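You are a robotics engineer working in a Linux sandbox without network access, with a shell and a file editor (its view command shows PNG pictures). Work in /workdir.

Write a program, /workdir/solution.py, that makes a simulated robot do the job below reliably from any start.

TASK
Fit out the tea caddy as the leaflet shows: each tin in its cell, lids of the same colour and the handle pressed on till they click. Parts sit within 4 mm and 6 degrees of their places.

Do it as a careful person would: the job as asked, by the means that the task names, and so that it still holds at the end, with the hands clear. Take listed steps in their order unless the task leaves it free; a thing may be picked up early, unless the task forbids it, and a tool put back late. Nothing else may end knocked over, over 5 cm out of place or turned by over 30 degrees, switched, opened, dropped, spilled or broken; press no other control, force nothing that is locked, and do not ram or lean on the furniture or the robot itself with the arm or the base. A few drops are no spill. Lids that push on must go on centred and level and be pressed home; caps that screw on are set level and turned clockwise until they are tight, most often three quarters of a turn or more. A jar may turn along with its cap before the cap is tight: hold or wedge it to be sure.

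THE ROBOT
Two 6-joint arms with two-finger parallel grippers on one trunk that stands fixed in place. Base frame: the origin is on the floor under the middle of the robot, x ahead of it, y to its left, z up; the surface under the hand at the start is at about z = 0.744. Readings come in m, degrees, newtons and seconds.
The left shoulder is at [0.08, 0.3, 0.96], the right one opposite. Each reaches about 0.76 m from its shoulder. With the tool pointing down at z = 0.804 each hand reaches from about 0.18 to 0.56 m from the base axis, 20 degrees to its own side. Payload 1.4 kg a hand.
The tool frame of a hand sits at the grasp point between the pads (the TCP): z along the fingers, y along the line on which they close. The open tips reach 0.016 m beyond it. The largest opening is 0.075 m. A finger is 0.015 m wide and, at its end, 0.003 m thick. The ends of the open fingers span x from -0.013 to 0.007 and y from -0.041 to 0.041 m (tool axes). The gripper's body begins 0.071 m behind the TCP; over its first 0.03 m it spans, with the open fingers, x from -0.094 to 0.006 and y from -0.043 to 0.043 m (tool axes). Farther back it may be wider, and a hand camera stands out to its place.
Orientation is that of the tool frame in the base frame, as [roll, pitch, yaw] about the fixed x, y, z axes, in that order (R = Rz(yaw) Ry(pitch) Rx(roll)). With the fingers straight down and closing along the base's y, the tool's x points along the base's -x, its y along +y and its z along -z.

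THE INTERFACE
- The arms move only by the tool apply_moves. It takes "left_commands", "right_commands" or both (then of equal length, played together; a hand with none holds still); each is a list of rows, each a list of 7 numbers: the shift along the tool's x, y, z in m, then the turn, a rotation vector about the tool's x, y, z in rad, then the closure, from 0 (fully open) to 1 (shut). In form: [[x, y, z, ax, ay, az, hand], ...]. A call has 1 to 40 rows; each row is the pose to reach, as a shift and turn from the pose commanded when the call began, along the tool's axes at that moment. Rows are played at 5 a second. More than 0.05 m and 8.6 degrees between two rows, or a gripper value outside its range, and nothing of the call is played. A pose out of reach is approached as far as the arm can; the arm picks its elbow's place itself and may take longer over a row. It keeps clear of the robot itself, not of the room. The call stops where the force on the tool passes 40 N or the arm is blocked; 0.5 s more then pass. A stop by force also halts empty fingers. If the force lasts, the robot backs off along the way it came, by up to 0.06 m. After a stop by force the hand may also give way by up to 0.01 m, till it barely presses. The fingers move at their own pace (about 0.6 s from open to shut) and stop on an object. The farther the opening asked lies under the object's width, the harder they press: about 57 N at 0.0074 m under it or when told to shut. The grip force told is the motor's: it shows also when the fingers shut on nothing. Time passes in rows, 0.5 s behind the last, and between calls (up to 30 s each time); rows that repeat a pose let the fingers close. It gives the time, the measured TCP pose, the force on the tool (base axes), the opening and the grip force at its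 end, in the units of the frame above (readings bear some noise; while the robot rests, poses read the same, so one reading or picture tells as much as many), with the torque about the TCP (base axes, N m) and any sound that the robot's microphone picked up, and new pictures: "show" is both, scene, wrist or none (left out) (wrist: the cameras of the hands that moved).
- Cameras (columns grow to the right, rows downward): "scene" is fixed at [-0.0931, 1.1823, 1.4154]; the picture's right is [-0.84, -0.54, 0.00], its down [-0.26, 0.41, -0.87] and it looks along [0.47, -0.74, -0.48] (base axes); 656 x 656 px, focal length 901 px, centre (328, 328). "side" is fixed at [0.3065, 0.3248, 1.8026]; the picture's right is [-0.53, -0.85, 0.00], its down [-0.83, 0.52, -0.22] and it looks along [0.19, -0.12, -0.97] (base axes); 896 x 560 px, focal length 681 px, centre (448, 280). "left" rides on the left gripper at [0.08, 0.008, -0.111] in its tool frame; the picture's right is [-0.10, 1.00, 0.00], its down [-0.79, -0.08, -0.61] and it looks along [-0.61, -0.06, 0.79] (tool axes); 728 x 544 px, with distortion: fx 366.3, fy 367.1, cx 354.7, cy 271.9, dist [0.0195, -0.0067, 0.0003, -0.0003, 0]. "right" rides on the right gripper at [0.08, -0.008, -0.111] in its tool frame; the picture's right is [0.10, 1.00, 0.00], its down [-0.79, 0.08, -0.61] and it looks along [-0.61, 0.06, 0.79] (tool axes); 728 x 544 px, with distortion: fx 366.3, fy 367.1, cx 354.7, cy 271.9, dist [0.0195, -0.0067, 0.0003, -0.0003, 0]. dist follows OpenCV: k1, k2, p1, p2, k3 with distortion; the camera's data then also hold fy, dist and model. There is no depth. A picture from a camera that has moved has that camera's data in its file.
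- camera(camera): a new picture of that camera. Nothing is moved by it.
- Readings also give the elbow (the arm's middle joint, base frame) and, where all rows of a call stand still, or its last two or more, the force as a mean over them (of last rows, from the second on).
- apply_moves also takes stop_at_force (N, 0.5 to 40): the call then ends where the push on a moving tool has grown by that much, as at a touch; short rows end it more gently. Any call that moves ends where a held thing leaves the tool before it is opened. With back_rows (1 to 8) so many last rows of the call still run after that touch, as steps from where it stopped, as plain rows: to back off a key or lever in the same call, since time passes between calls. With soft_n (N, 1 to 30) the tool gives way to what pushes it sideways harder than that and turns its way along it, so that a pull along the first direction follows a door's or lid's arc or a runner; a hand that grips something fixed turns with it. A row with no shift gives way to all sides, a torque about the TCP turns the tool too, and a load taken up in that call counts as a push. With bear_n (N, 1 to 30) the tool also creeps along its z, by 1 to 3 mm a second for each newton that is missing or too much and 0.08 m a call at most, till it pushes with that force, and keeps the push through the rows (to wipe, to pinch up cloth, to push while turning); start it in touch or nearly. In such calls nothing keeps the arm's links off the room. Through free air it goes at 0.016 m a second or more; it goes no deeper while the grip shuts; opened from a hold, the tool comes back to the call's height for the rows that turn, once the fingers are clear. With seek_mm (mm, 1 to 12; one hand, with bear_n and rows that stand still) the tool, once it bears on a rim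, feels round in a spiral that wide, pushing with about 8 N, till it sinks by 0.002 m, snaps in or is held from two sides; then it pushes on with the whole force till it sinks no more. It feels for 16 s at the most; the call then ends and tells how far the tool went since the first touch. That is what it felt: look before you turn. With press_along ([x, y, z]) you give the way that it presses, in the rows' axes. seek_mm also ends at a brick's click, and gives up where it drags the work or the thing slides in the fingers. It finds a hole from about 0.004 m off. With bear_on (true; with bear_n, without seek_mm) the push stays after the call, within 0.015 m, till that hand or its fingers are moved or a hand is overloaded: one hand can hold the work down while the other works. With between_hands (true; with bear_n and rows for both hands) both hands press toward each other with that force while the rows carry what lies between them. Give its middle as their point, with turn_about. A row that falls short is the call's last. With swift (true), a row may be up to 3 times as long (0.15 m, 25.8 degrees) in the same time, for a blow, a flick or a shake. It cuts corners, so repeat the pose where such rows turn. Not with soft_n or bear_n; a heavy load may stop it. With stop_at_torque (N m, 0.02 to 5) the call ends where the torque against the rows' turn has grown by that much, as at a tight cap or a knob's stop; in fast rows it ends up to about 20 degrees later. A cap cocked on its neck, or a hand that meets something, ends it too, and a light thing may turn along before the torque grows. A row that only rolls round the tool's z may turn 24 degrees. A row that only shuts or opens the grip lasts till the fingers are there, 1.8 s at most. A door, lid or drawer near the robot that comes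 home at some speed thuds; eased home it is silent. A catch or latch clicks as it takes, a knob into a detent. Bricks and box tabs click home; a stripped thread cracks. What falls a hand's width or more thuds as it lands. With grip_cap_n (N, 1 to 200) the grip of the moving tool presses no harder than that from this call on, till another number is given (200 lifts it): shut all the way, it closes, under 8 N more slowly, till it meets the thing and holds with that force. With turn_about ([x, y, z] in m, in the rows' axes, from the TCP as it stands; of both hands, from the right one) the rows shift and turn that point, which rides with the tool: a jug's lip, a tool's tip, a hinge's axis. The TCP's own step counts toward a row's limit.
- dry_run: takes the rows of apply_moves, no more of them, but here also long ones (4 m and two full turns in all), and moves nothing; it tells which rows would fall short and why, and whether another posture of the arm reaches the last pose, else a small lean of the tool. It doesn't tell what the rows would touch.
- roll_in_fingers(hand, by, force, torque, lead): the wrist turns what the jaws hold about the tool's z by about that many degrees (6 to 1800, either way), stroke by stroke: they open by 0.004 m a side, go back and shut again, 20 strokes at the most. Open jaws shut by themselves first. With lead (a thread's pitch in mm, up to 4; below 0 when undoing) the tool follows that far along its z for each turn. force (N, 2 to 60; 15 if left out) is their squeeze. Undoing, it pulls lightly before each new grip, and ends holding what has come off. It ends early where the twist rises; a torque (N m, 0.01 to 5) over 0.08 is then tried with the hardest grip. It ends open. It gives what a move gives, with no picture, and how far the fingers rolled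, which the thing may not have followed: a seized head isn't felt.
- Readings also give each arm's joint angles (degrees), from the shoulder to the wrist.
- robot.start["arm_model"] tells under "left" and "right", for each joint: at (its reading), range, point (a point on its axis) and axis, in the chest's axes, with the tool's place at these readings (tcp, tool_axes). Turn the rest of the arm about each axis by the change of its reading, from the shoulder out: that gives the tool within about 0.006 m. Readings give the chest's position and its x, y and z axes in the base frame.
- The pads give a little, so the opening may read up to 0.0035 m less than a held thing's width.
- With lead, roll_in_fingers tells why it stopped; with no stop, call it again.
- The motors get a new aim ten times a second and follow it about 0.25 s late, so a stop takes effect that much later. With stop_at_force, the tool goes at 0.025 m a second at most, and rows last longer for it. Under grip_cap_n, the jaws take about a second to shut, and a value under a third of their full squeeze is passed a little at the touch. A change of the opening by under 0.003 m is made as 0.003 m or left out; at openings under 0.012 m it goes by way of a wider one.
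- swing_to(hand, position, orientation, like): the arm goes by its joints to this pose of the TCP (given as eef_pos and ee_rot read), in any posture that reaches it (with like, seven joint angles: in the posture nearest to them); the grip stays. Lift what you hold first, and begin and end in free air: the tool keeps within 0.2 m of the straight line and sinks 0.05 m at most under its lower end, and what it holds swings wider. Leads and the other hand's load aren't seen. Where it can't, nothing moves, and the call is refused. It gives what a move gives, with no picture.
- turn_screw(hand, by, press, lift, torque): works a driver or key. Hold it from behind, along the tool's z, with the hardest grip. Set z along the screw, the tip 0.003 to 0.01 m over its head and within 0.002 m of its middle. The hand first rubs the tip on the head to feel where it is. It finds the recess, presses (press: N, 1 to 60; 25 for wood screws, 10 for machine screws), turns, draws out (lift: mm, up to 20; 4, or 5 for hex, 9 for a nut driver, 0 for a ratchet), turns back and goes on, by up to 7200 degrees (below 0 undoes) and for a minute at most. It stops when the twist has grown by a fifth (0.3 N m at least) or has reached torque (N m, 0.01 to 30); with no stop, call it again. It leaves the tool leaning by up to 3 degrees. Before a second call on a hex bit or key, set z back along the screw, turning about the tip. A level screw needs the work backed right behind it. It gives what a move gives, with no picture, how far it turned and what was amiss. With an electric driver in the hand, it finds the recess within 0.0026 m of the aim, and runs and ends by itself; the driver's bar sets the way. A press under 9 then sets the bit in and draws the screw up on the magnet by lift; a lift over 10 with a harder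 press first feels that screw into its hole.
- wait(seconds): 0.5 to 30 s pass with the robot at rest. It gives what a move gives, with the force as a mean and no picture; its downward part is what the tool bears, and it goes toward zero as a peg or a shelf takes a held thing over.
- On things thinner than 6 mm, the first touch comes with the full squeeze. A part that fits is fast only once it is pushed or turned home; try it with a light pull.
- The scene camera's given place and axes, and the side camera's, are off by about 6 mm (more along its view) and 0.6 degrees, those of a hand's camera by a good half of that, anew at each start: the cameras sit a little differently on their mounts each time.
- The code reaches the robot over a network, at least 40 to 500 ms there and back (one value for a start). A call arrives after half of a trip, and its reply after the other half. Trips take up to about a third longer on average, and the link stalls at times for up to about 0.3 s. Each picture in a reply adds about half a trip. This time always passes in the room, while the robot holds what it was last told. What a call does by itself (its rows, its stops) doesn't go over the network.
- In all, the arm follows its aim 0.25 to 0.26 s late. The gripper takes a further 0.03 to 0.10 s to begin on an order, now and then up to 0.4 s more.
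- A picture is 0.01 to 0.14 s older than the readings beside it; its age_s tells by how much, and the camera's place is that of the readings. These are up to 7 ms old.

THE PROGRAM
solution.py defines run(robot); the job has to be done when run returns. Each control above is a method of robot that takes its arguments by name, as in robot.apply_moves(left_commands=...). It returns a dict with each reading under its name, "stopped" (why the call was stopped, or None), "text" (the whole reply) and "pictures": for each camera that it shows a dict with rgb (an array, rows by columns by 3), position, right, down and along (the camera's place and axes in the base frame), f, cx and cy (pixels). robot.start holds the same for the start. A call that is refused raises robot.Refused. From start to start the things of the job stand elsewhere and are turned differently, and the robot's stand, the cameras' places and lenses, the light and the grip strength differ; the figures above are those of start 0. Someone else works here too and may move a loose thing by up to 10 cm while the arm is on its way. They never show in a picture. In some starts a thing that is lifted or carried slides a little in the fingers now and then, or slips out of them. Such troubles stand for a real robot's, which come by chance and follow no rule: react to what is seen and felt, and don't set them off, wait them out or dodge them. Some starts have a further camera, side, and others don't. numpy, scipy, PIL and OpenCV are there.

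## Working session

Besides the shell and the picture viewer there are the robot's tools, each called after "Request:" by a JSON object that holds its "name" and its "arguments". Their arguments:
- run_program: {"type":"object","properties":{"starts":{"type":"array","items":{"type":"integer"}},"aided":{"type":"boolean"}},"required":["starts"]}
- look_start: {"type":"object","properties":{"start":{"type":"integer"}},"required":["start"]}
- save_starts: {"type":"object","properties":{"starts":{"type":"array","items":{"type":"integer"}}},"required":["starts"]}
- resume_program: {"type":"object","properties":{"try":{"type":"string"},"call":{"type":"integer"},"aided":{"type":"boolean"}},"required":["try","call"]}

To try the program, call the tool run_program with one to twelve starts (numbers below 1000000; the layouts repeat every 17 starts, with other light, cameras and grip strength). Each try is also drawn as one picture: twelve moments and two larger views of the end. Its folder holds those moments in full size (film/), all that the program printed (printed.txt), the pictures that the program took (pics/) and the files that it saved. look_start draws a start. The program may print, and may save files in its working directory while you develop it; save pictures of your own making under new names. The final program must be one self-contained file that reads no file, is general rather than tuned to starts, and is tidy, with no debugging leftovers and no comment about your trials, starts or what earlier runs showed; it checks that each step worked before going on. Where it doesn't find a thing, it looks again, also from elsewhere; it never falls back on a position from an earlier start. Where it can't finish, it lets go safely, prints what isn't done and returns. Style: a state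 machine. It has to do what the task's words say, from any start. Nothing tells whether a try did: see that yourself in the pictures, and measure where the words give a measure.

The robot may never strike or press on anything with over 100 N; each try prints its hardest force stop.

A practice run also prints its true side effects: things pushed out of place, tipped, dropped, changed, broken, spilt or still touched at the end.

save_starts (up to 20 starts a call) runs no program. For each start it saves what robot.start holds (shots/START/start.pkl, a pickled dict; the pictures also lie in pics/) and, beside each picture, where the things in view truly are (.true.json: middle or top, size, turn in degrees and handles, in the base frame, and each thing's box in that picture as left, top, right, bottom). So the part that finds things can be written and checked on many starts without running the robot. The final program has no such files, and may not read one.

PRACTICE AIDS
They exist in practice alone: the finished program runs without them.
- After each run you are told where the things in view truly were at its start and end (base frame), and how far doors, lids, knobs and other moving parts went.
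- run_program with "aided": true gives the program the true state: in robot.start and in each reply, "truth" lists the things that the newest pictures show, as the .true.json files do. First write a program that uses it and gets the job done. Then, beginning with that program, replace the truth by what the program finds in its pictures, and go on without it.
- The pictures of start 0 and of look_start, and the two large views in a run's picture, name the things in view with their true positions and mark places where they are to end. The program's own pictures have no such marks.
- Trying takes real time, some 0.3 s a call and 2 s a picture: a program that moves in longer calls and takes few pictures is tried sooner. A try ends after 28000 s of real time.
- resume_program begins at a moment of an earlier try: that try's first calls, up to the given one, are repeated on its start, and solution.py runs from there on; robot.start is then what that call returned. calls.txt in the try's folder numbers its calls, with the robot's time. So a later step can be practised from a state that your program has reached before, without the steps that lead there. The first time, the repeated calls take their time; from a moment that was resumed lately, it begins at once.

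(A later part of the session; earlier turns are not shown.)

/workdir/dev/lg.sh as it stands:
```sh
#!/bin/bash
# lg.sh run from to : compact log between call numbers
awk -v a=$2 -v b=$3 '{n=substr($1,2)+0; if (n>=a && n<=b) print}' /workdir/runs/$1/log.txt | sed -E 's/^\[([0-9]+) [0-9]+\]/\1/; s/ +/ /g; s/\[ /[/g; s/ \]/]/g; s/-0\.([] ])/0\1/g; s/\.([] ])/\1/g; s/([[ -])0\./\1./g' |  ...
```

View /workdir/v/a.png

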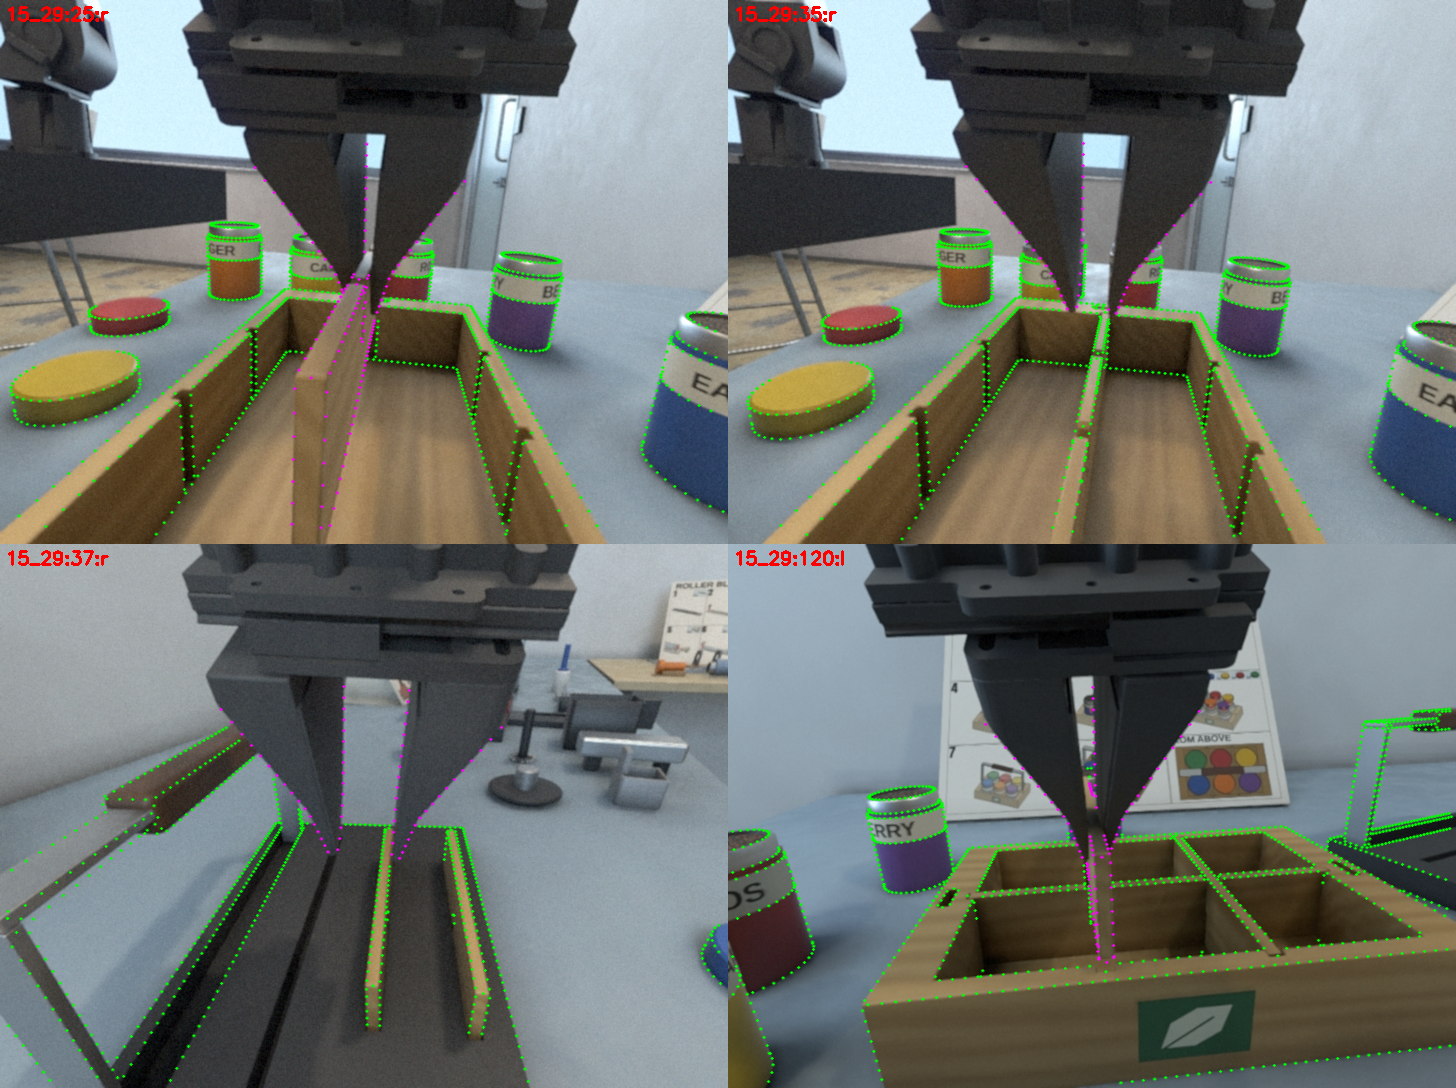

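```bash
cd /workdir; export OMP_NUM_THREADS=1; dev/lg.sh 015_start9 262 274 | sed -E 's/go err \[[^]]*\] \[[^]]*\]/go/'; dev/lg.sh 015_start9 0 98 | grep 'MOVE\|PRINT'; python dev/rv.py 15_9:262:l 15_9:$(dev/lg.sh 015_start9 266 290 | grep look | head -1 | cut -d' ' -f1):l 15_27:46:r 15_23:145:r 15_23:182:r 15_23:220:r
```

```text
262 look l ca seSD 6 [1.7 .1 -2.8 1.7 .3 -2] lean [-.4 -.4]
262 == MOVE handle left -> caddy cost 1.4 tilt 30 from [437 -140] to [537 141]
262 REACH
264 look l ha 1 
264 GRIP
265 go 
266 go 
267 go 
268 fingers 0 18.20 50.80
268 CARRY
269 go 
271 look l 4 [.8 -2.9 35.7 .8 -1.6 37.8] lean [-.6 .4]
272 look r ra 1 [.8 -3 35.7 .8 -1.6 37.8] lean [-.6 .4]
273 look r ra 1 [.8 -3 35.7 .8 -1.6 37.8] lean [-.6 .4]
274 look r ra 1 [.8 -3 35.7 .8 -1.6 37.8] lean [-.6 .4]
8 == MOVE green lid right -> table cost 4.5 tilt 1 from [474 -24] to [330 40]
24 == MOVE blue lid right -> table cost 5.2 tilt 1 from [403 -210] to [430 20]
38 == MOVE yellow lid left -> table cost 5.1 tilt 1 from [400 -49] to [340 140]
56 == MOVE orange lid left -> table cost 5.6 tilt 19 from [392 -131] to [560 320]
74 == MOVE rack right -> table cost .8 tilt 20 from [620 -158] to [391 -143]
98 == MOVE long divider left -> caddy cost 3.4 tilt 21 from [400 -140] to [537 141]
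15_9:262:l ca .89/.75/2/.9; lodi .84/.44/0/.7; fishdi .24/.58/2/1.0; seshdi .96/.49/4/1.0
15_9:271:l ca .10/.36/4/.4; ra .87/.94/1/.3; fishdi .20/.14/10/1.0; seshdi .25/.39/9/1.0; ha .65/.56/2/1.0
15_27:46:r ca .81/.72/11/.7; puli .55/.58/2/.9; grti .60/.42/1/1.0; orti .45/.83/1/.9; lodi .72/.87/1/1.0
15_23:145:r ca .76/.44/7/.8; grli .74/.45/6/.8; reli .75/.86/2/1.0; grti .77/.32/0/.3; reti .62/.70/8/.4
15_23:182:r ca .75/.44/4/.8; grli .78/.61/2/.8; reli .54/.76/5/.8; grti .75/.35/0/.4; reti .53/.71/4/.4
15_23:220:r ca .71/.40/4/.9; grli .58/.63/4/.9; reli .54/.47/2/.5; grti .07/.11/2/1.0; reti .40/.48/6/.5; blti .44/.32/0/1.0; ha .70/.61/0/.7
```

View /workdir/v/a.png

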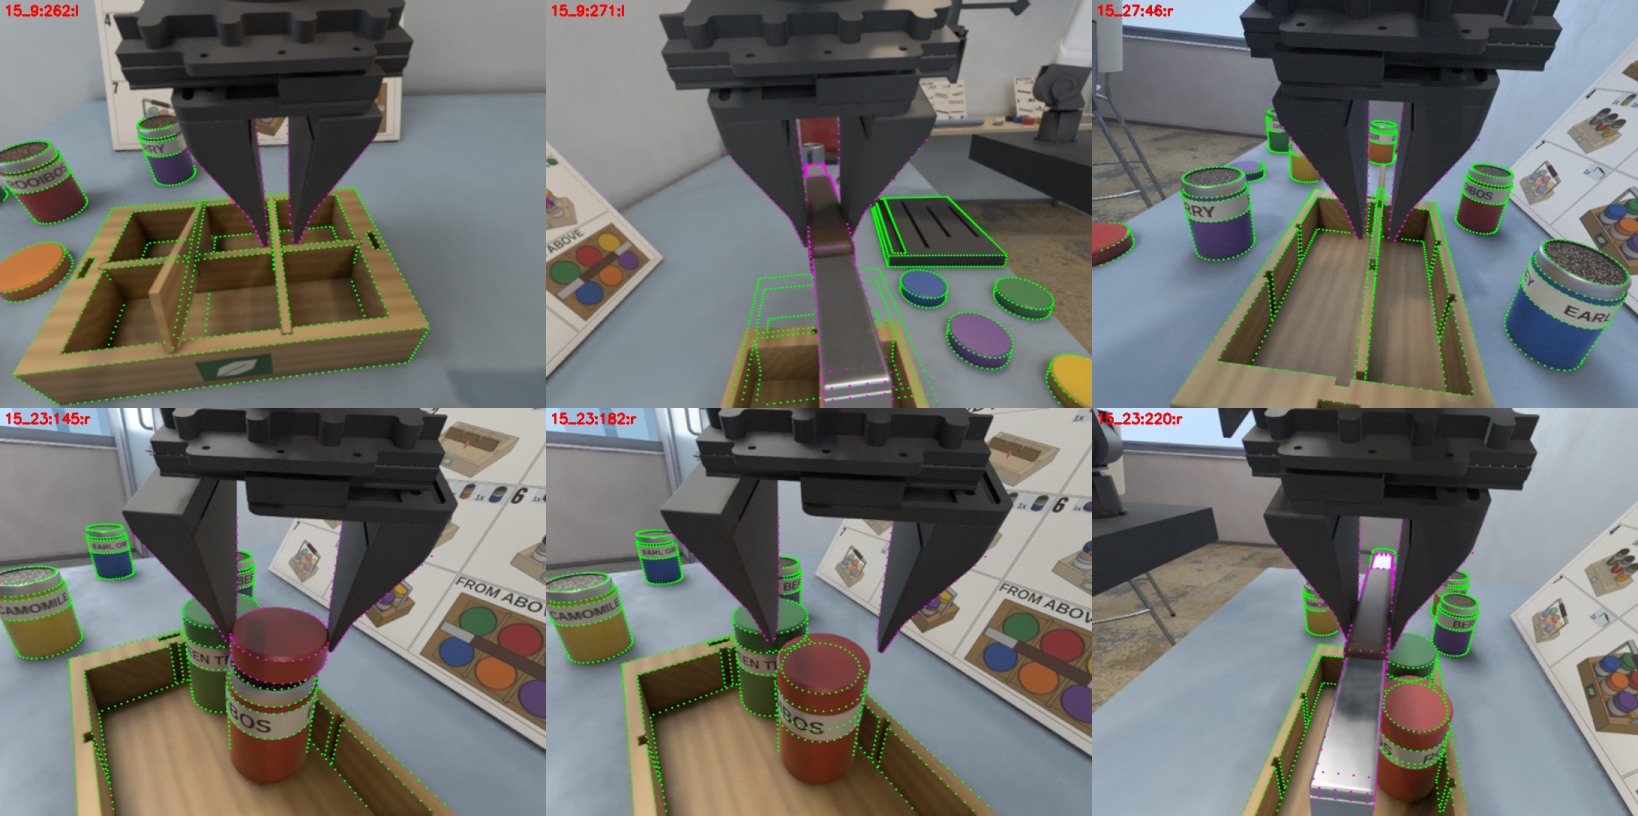

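```bash
cd /workdir && wc -l src/*.py && cat src/a_geometry.py src/b_shapes.py
```

```text
  183 src/a_geometry.py
  186 src/b_shapes.py
  105 src/c_picture.py
  269 src/d_world.py
  193 src/e_lookout.py
  167 src/f_arms.py
  148 src/g_planner.py
  301 src/h_strategy.py
  328 src/j_job.py
 1880 total
"""Fit out a tea caddy: dividers, six tins, their lids and the handle.

The hand cameras find the things and, by fitting their edges, calibrate the arms as the work goes
on. A planner picks hands and grips on a height map of the table, and a state machine carries out
and checks each step. Lengths are in millimetres, angles in radians, poses are 4 x 4 matrices.
"""
from contextlib import suppress
from copy import deepcopy
from dataclasses import dataclass, replace
from enum import Enum
from functools import cached_property
from itertools import product

import cv2
import numpy as np
from numpy.linalg import inv, norm, solve
from scipy.spatial import ConvexHull
from scipy.spatial.transform import Rotation

DEG = np.pi / 180
SIDES = (-1, 1)
HANDS = ("left", "right")
OTHER = {"left": "right", "right": "left"}
RANDOM = np.random.default_rng(0)


# ---------------------------------------------------------------- geometry

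def shift(x=0.0, y=0.0, z=0.0):
    offset = np.stack(np.broadcast_arrays(x, y, z), -1)
    pose = np.tile(np.eye(4), offset.shape[:-1] + (1, 1))
    pose[..., :3, 3] = offset
    return pose


def turn(axis, angle):
    i, j = {"x": (1, 2), "y": (2, 0), "z": (0, 1)}[axis]
    pose = np.tile(np.eye(4), np.shape(angle) + (1, 1))
    pose[..., i, i] = pose[..., j, j] = np.cos(angle)
    pose[..., j, i] = np.sin(angle)
    pose[..., i, j] = -np.sin(angle)
    return pose


def to_pose(vector):
    """The pose for a shift followed by a rotation vector."""
    vector = np.array(vector, float)
    pose = shift(*vector[..., :3].T)
    pose[..., :3, :3] = Rotation.from_rotvec(vector[..., 3:]).as_matrix()
    return pose


def to_vector(pose):
    return np.concatenate([pose[..., :3, 3], Rotation.from_matrix(pose[..., :3, :3]).as_rotvec()], -1)


def rotate(pose, vectors):
    return vectors @ np.swapaxes(pose[..., :3, :3], -1, -2)


def carry(pose, points):
    return rotate(pose, np.asarray(points, float)) + pose[..., None, :3, 3]


def adjoint(pose):
    """Takes a small motion from a pose's own axes to those of its parent."""
    matrix = np.zeros((6, 6))
    matrix[:3, :3] = matrix[3:, 3:] = pose[:3, :3]
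    matrix[:3, 3:] = np.cross(pose[:3, 3], pose[:3, :3].T).T
    return matrix


def unit(vectors):
    return vectors / (norm(vectors, axis=-1, keepdims=True) + 1e-12)


def heading(pose):
    return np.arctan2(pose[1, 0], pose[0, 0])


def lean(pose):
    return np.arccos(np.clip(pose[..., 2, 2], -1, 1))


def upright(pose):
    return shift(*pose[:3, 3]) @ turn("z", heading(pose))


def grid(*axes):
    return np.stack(np.meshgrid(*axes, indexing="ij"), -1).reshape(-1, len(axes)).astype(float)


# ---------------------------------------------------------------- the arms' kinematics

SHOULDER = {"left": np.array([60.0, 300.0, 960.0]), "right": np.array([60.0, -300.0, 960.0])}
UPPER_ARM, FOREARM, FOREARM_BEND = 264.0, np.hypot(245, 60), np.arctan2(245, 60)
JOINTS = (((0, 0, 0), "z", 1), ((20, 0, 0), "y", 1), ((0, 0, UPPER_ARM), "y", 1),
          ((245, 0, 60), "y", 1), ((74, 0, 0), "z", -1), ((0, 0, 0), "x", 1))
FLANGE = shift(166.3, 0, -44) @ turn("y", 90 * DEG)
LOWEST = np.array([-120, -80, -72, -85, -85, -114]) * DEG
HIGHEST = np.array([120, 112, 80, 85, 85, 114]) * DEG


def links(hand, joints):
    """The poses of the six joints and of the tool."""
    pose, poses = shift(*SHOULDER[hand]), []
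    for k, (offset, axis, sign) in enumerate(JOINTS):
        pose = pose @ shift(*offset) @ turn(axis, sign * joints[..., k])
        poses.append(pose)
    return poses + [pose @ FLANGE]


def forward(hand, joints):
    return links(hand, joints)[-1]


def jacobian(hand, joints):
    """The tool's motion, in its own axes, for each joint's turn."""
    *poses, tool = links(hand, joints)
    return np.array([sign * adjoint(inv(tool) @ pose)[:, 3 + "xyz".index(axis)]
                     for pose, (_, axis, sign) in zip(poses, JOINTS)]).T


def torques(hand, joints, point, force):
    """What the joints have to give for a force at a point of the tool."""
    *poses, tool = links(hand, joints)
    place = carry(tool, [point])[..., 0, :]
    return np.stack([sign * (np.cross(place - pose[..., :3, 3], force) * pose[..., :3, "xyz".index(axis)]).sum(-1)
                     for pose, (_, axis, sign) in zip(poses, JOINTS)], -1)


def bend(out, up):
    """Shoulder and elbow angles that put the wrist so far out and up from the shoulder."""
    cosine = (out ** 2 + up ** 2 - UPPER_ARM ** 2 - FOREARM ** 2) / (2 * UPPER_ARM * FOREARM)
    elbow = np.arccos(np.clip(cosine, -1, 1))
    inner = np.arctan2(FOREARM * np.sin(elbow), UPPER_ARM + FOREARM * np.cos(elbow))
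    return np.arctan2(out, up) - inner, elbow - FOREARM_BEND


def inverse(hand, tool):
    wrist = shift(*-SHOULDER[hand]) @ tool @ inv(FLANGE)
    swing = np.arctan2(wrist[..., 1, 3], wrist[..., 0, 3])
    wrist = turn("z", -swing) @ wrist
    yaw = -np.arcsin(np.clip(wrist[..., 1, 0], -1, 1))
    pitch = np.arctan2(-wrist[..., 2, 0], wrist[..., 0, 0])
    rest = turn("z", yaw) @ turn("y", -pitch) @ wrist
    roll = np.arctan2(rest[..., 2, 1], rest[..., 1, 1])
    shoulder, elbow = bend(wrist[..., 0, 3] - 20 - 74 * np.cos(pitch), wrist[..., 2, 3] + 74 * np.sin(pitch))
    return np.stack([swing, shoulder, elbow, pitch - shoulder - elbow, yaw, roll], -1)


def leeway(joints):
    """How far the joints are from their nearest limit."""
    return np.minimum(joints - LOWEST, HIGHEST - joints).min(-1)


def raised(joints, height):
    """The posture with the hand lifted, and drawn in as far as the reach demands."""
    upper, fore = joints[1], joints[1] + joints[2] + FOREARM_BEND
    out = UPPER_ARM * np.sin(upper) + FOREARM * np.sin(fore)
    up = UPPER_ARM * np.cos(upper) + FOREARM * np.cos(fore)
    reach = max(np.hypot(out, up), 505)
    up = min(up + height, 480)
    shoulder, elbow = bend(min(out, np.sqrt(reach ** 2 - up ** 2)), up)
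    lifted = np.r_[joints[0], shoulder, elbow, joints[1:4].sum() - shoulder - elbow, joints[4:]]
    return np.clip(lifted, np.minimum(LOWEST, joints), np.maximum(HIGHEST, joints))


def read_tool(reply, hand):
    tool = shift(*np.array(reply[hand + "_eef_pos"]) * 1000)
    tool[:3, :3] = Rotation.from_euler("xyz", reply[hand + "_ee_rot"], degrees=True).as_matrix()
    return tool


def read_joints(reply, hand):
    """Joint angles that agree best with the rounded readings of both joints and tool."""
    joints = (np.array(reply[hand + "_joint angles"])[[0, 1, 3, 4, 5, 6]] - [0, 0, 90, 0, 90, 0]) * DEG
    if hand == "left":
        joints *= [-1, 1, 1, 1, -1, -1]
    scale = np.repeat([1, 1 / DEG], 3)
    error = to_vector(inv(forward(hand, joints)) @ read_tool(reply, hand)) * scale
    slopes = jacobian(hand, joints) * scale[:, None] * DEG
    return joints + solve(slopes.T @ slopes + np.eye(6), slopes.T @ error) * DEG


# ---------------------------------------------------------------- shapes

EDGE_SPACING = 4.0


class Shape:
    """Convex solids and what shows of them: lines, rings (radius, z), flanks (radius, z0, z1), spots of paint."""

    def __init__(self, solids, lines=(), rings=(), flanks=(), paint=None):
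        self.solids = [np.array(solid, float) for solid in solids]
        self.lines, self.rings, self.flanks, self.paint = lines, rings, flanks, paint or {}
        corners = np.vstack(self.solids)
        self.low, self.high = corners.min(0), corners.max(0)
        self.middle = (self.low + self.high) / 2
        self.radius = norm(corners - self.middle, axis=1).max()

    @staticmethod
    def sample(lines):
        samples = [np.zeros((0, 6))]
        for start, end in np.array(lines, float).reshape(-1, 2, 3):
            count = max(1, int(norm(end - start) / EDGE_SPACING))
            share = (np.arange(count)[:, None] + 0.5) / count
            samples.append(np.c_[start + share * (end - start), np.tile(unit(end - start), (count, 1))])
        return np.vstack(samples)

    @cached_property
    def fixed_edges(self):
        angle = np.arange(0, 360, 9) * DEG
        cos, sin, zero = np.cos(angle), np.sin(angle), 0 * angle
        return np.vstack([self.sample(self.lines)]
                         + [np.c_[radius * cos, radius * sin, z + zero, -sin, cos, zero] for radius, z in self.rings])

    def edges(self, eye):
        """Points and directions of the edges as seen from the eye."""
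        lines = []
        for (radius, bottom, top), side in product(self.flanks, SIDES):
            if norm(eye[:2]) > radius:
                angle = np.arctan2(eye[1], eye[0]) + side * np.arccos(radius / norm(eye[:2]))
                lines.append([(radius * np.cos(angle), radius * np.sin(angle), z) for z in (bottom, top)])
        return np.vstack([self.fixed_edges, self.sample(lines)])

    @cached_property
    def faces(self):
        planes = [np.unique(ConvexHull(solid).equations.round(5), axis=0) for solid in self.solids]
        return np.vstack(planes), np.cumsum([0] + [len(p) for p in planes[:-1]])

    def distance(self, points):
        planes, starts = self.faces
        return np.maximum.reduceat(points @ planes[:, :3].T + planes[:, 3], starts, axis=-1).min(-1)

    def hides(self, points, eye, margin):
        planes, starts = self.faces
        outside = points @ planes[:, :3].T + planes[:, 3] - margin
        rate = (eye - points) @ planes[:, :3].T + 1e-9
        crossing = -outside / rate
        enter = np.maximum.reduceat(np.where(rate < 0, crossing, 0), starts, axis=1)
        leave = np.minimum.reduceat(np.where(rate > 0, crossing, 1), starts, axis=1)
        return (np.maximum(enter, 0) < np.minimum(leave, 1)).any(1)


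def box(x, y, z):
    """Corners of a box; a single number stands for a span to both sides of zero."""
    return grid(*[(-span, span) if np.isscalar(span) else span for span in (x, y, z)])


def wires(corners):
    corners = np.unique(corners, axis=0)
    return [(a, b) for k, a in enumerate(corners) for b in corners[:k] if (a != b).sum() == 1]


def drum(*rings):
    angles = np.arange(0, 360, 20) * DEG
    return np.array([(radius * np.cos(a), radius * np.sin(a), z) for radius, z in rings for a in angles])


RIM, FLOOR, PITCH = 44.0, 6.0, 59.2
RACK_TOP, RACK_FLOOR = 17.8, 5.0
DIVIDER_HEIGHT, TIN_HEIGHT, LID_HEIGHT, GRIP_HEIGHT = 38.0, 71.1, 14.0, 101.2


def caddy_shape():
    length, width, inner_length, inner_width, groove, depth = 105.0, 64.5, 86.4, 56.9, 3.15, 3.5
    solids = [box(length, width, (0, FLOOR))]
    lines = wires(box(length, width, (0, RIM))) + wires(box(inner_length, inner_width, (FLOOR, FLOOR)))
    for side in SIDES:
        solids += [box(length, (side * inner_width, side * width), (0, RIM)),
                   box((side * inner_length, side * length), width, (0, RIM))]
        lines += wires(box((side * 96.0, side * 101.4), 8.8, (RIM, RIM)))
        along = [-inner_length, *(x * PITCH / 2 + dx * groove for x, dx in product(SIDES, SIDES)), inner_length]
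        across = [-inner_width, -groove, groove, inner_width]
        for stops, inward in (([(x, side * inner_width, RIM) for x in along], (0, side * depth, 0)),
                              ([(side * inner_length, y, RIM) for y in across], (side * depth, 0, 0))):
            stops = np.array(stops)
            lines += [*stops.reshape(-1, 2, 3), *(stops[1:-1] + inward).reshape(-1, 2, 3)]
            lines += [(stop, (*stop[:2], FLOOR)) for stop in stops[1:-1]]
    return Shape(solids, lines, paint={"wood": grid(range(-96, 97, 32), range(-60, 61, 30), [RIM])})


def rack_shape():
    plate = box(108.1, (-95.9, 56.2), (0, RACK_TOP))
    paint = {"wood": grid(range(-54, 55, 18), (-80, -40, 0), [RACK_FLOOR + DIVIDER_HEIGHT]),
             "dark": np.vstack([grid((-100, -80, 80, 100), range(-88, -20, 20), [RACK_TOP]),
                                grid(range(-60, 61, 30), [-90], [RACK_TOP])])}
    return Shape([plate], wires(plate) + wires(box(102, (31.3, 49.2), (RACK_TOP, RACK_TOP))), paint=paint)


def divider_shape(length, notches, web):
    """A board with notches at the given places; the web is the span of height that they leave."""
    stops = [-length, *(x + side * 3.1 for x, side in product(notches, SIDES)), length]
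    spans = [web if k % 2 else (0, DIVIDER_HEIGHT) for k in range(len(stops) - 1)]
    lower, upper = ([(x, span[k]) for *ends, span in zip(stops, stops[1:], spans) for x in ends] for k in (0, 1))
    outline = [corner for corner in lower + upper[::-1] if (lower + upper).count(corner) == 1]
    lines = [((x0, y, z0), (x1, y, z1))
             for (x0, z0), (x1, z1) in zip(outline, outline[1:] + outline[:1]) for y in (-2.5, 2.5)]
    return Shape([box(ends, 2.5, span) for *ends, span in zip(stops, stops[1:], spans)],
                 lines + [((x, -2.5, z), (x, 2.5, z)) for x, z in outline],
                 paint={"wood": grid(np.linspace(4 - length, length - 4, 6), (-2.5, 2.5), (4, 19, 34))})


def handle_shape():
    legs = [box((side * 96.7, side * 100.7), 8, (0, GRIP_HEIGHT + 2)) for side in SIDES]
    bar, grip = (box(x, y, (GRIP_HEIGHT - z, GRIP_HEIGHT + z)) for x, y, z in ((100.7, 8, 2), (49.3, 8.9, 6.4)))
    return Shape([*legs, bar, grip], [line for solid in (*legs, bar, grip) for line in wires(solid)],
                 paint={"brown": np.vstack([grid(range(-44, 45, 11), (-8.9, 8.9), [GRIP_HEIGHT]),
                                            grid(range(-44, 45, 11), [0], [GRIP_HEIGHT + 6.4])])})


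def tin_shape(colour):
    body = drum((25.2, 0), (25.2, 60.5), (23.6, 61.6))
    neck = drum((23.6, 61.6), (23.6, 68), (22, TIN_HEIGHT))
    return Shape([body, neck], rings=[(25.2, 1), (25.2, 40.3), (25.2, 58.6), (23.6, 61.6), (21.75, TIN_HEIGHT)],
                 flanks=[(25.2, 1, 58)], paint={colour: drum((25.2, 6), (25.2, 20), (25.2, 34))})


def lid_shape(colour):
    return Shape([drum((25.7, 0), (25.7, 12.7), (24.3, LID_HEIGHT))], rings=[(25.7, -0.3), (25.7, 12.7)],
                 flanks=[(25.7, 0, 12)], paint={colour: drum((22, LID_HEIGHT), (12, LID_HEIGHT), (25.7, 7))})


def gripper_shape(opening):
    """A finger's corners are given as x, the distance behind the pad's face, and z."""
    tip, knee, hip = (7.05, 2.85, 15.9), (7.15, 7.6, -11.15), (7.5, 25.1, -53.9)
    heel, ankle, root = (-3.85, 0, 15.9), (-16.65, 0, 2.1), (-50.05, 2.25, -35)
    waist = [knee, (7, 0, -11), (-28, 1, -11), (-28, 7, -11)]
    pieces = [[tip, (7, 0, 15.9), heel, (-3.85, 2.8, 15.9), ankle, *waist],
              [*waist, root, hip, (7, 2, -54), (-68, 3, -54), (-68, 25, -54)]]
    outline = np.array([(tip, knee), (knee, hip), ((7.05, 0, 15.9), heel), (heel, ankle), (ankle, root)])
    solids = [box((-96, 6), 43, (-84, -66)), drum((29, -84), (29, -195)) - (44, 0, 0)]
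    lines = []
    for side in SIDES:
        solids += [(np.array(piece) + (0, opening / 2, 0)) * (1, side, 1)
                   for piece in (*pieces, box((-96, 7.4), (2, 25), (-68, -54)))]
        lines += list((outline + (0, opening / 2, 0)) * (1, side, 1))
    return Shape(solids + [box((-96, 7.4), opening / 2 + 3, (-70, -62))], lines)


ARM_SPHERES = ((1, (0, 0, 130), 50), (2, (0, 0, 0), 55), (2, (55, 0, 45), 50), (2, (120, 0, 55), 42),
               (2, (185, 0, 60), 42), (3, (0, 0, 0), 48), (3, (74, 0, 0), 42), (3, (74, 0, 68), 40),
               (6, (-44, 0, -110), 40), (6, (30, 0, -122), 22), (6, (88, 0, -120), 25))
HAND_SPHERES = ((6, (0, 0, -5), 42), *((6, (x, y, -60), 42) for x in (-20, -70) for y in (-30, 30)))


def spheres(hand, joints, table):
    """Centres and radii of spheres that are given by link, place and radius."""
    poses = links(hand, joints)
    return (np.concatenate([carry(poses[link], [place]) for link, place, _ in table], -2),
            np.array([radius for *_, radius in table]))


# ---------------------------------------------------------------- the parts, as the leaflet shows them

CELLS = dict(zip(("green", "red", "yellow", "blue", "orange", "purple"),
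                 grid((PITCH / 2, -PITCH / 2), (-PITCH, 0, PITCH))[:, ::-1]))
DIVIDERS = ("long divider", "first short divider", "second short divider")
TINS = tuple(colour + " tin" for colour in CELLS)
LIDS = tuple(colour + " lid" for colour in CELLS)
RACKED = dict(zip((*DIVIDERS, "handle"), (0, -40, -80, 40)))
SHAPES = {"caddy": caddy_shape(), "rack": rack_shape(),
          **{colour + " lid": lid_shape(colour) for colour in CELLS},
          **{colour + " tin": tin_shape(colour) for colour in CELLS},
          DIVIDERS[0]: divider_shape(89.0, (-PITCH / 2, PITCH / 2), (0, 18.2)),
          **{name: divider_shape(59.4, (0,), (19.9, DIVIDER_HEIGHT)) for name in DIVIDERS[1:]},
          "handle": handle_shape()}
LABEL = grid(range(-12, 13, 3), [-66], range(13, 32, 3))
```

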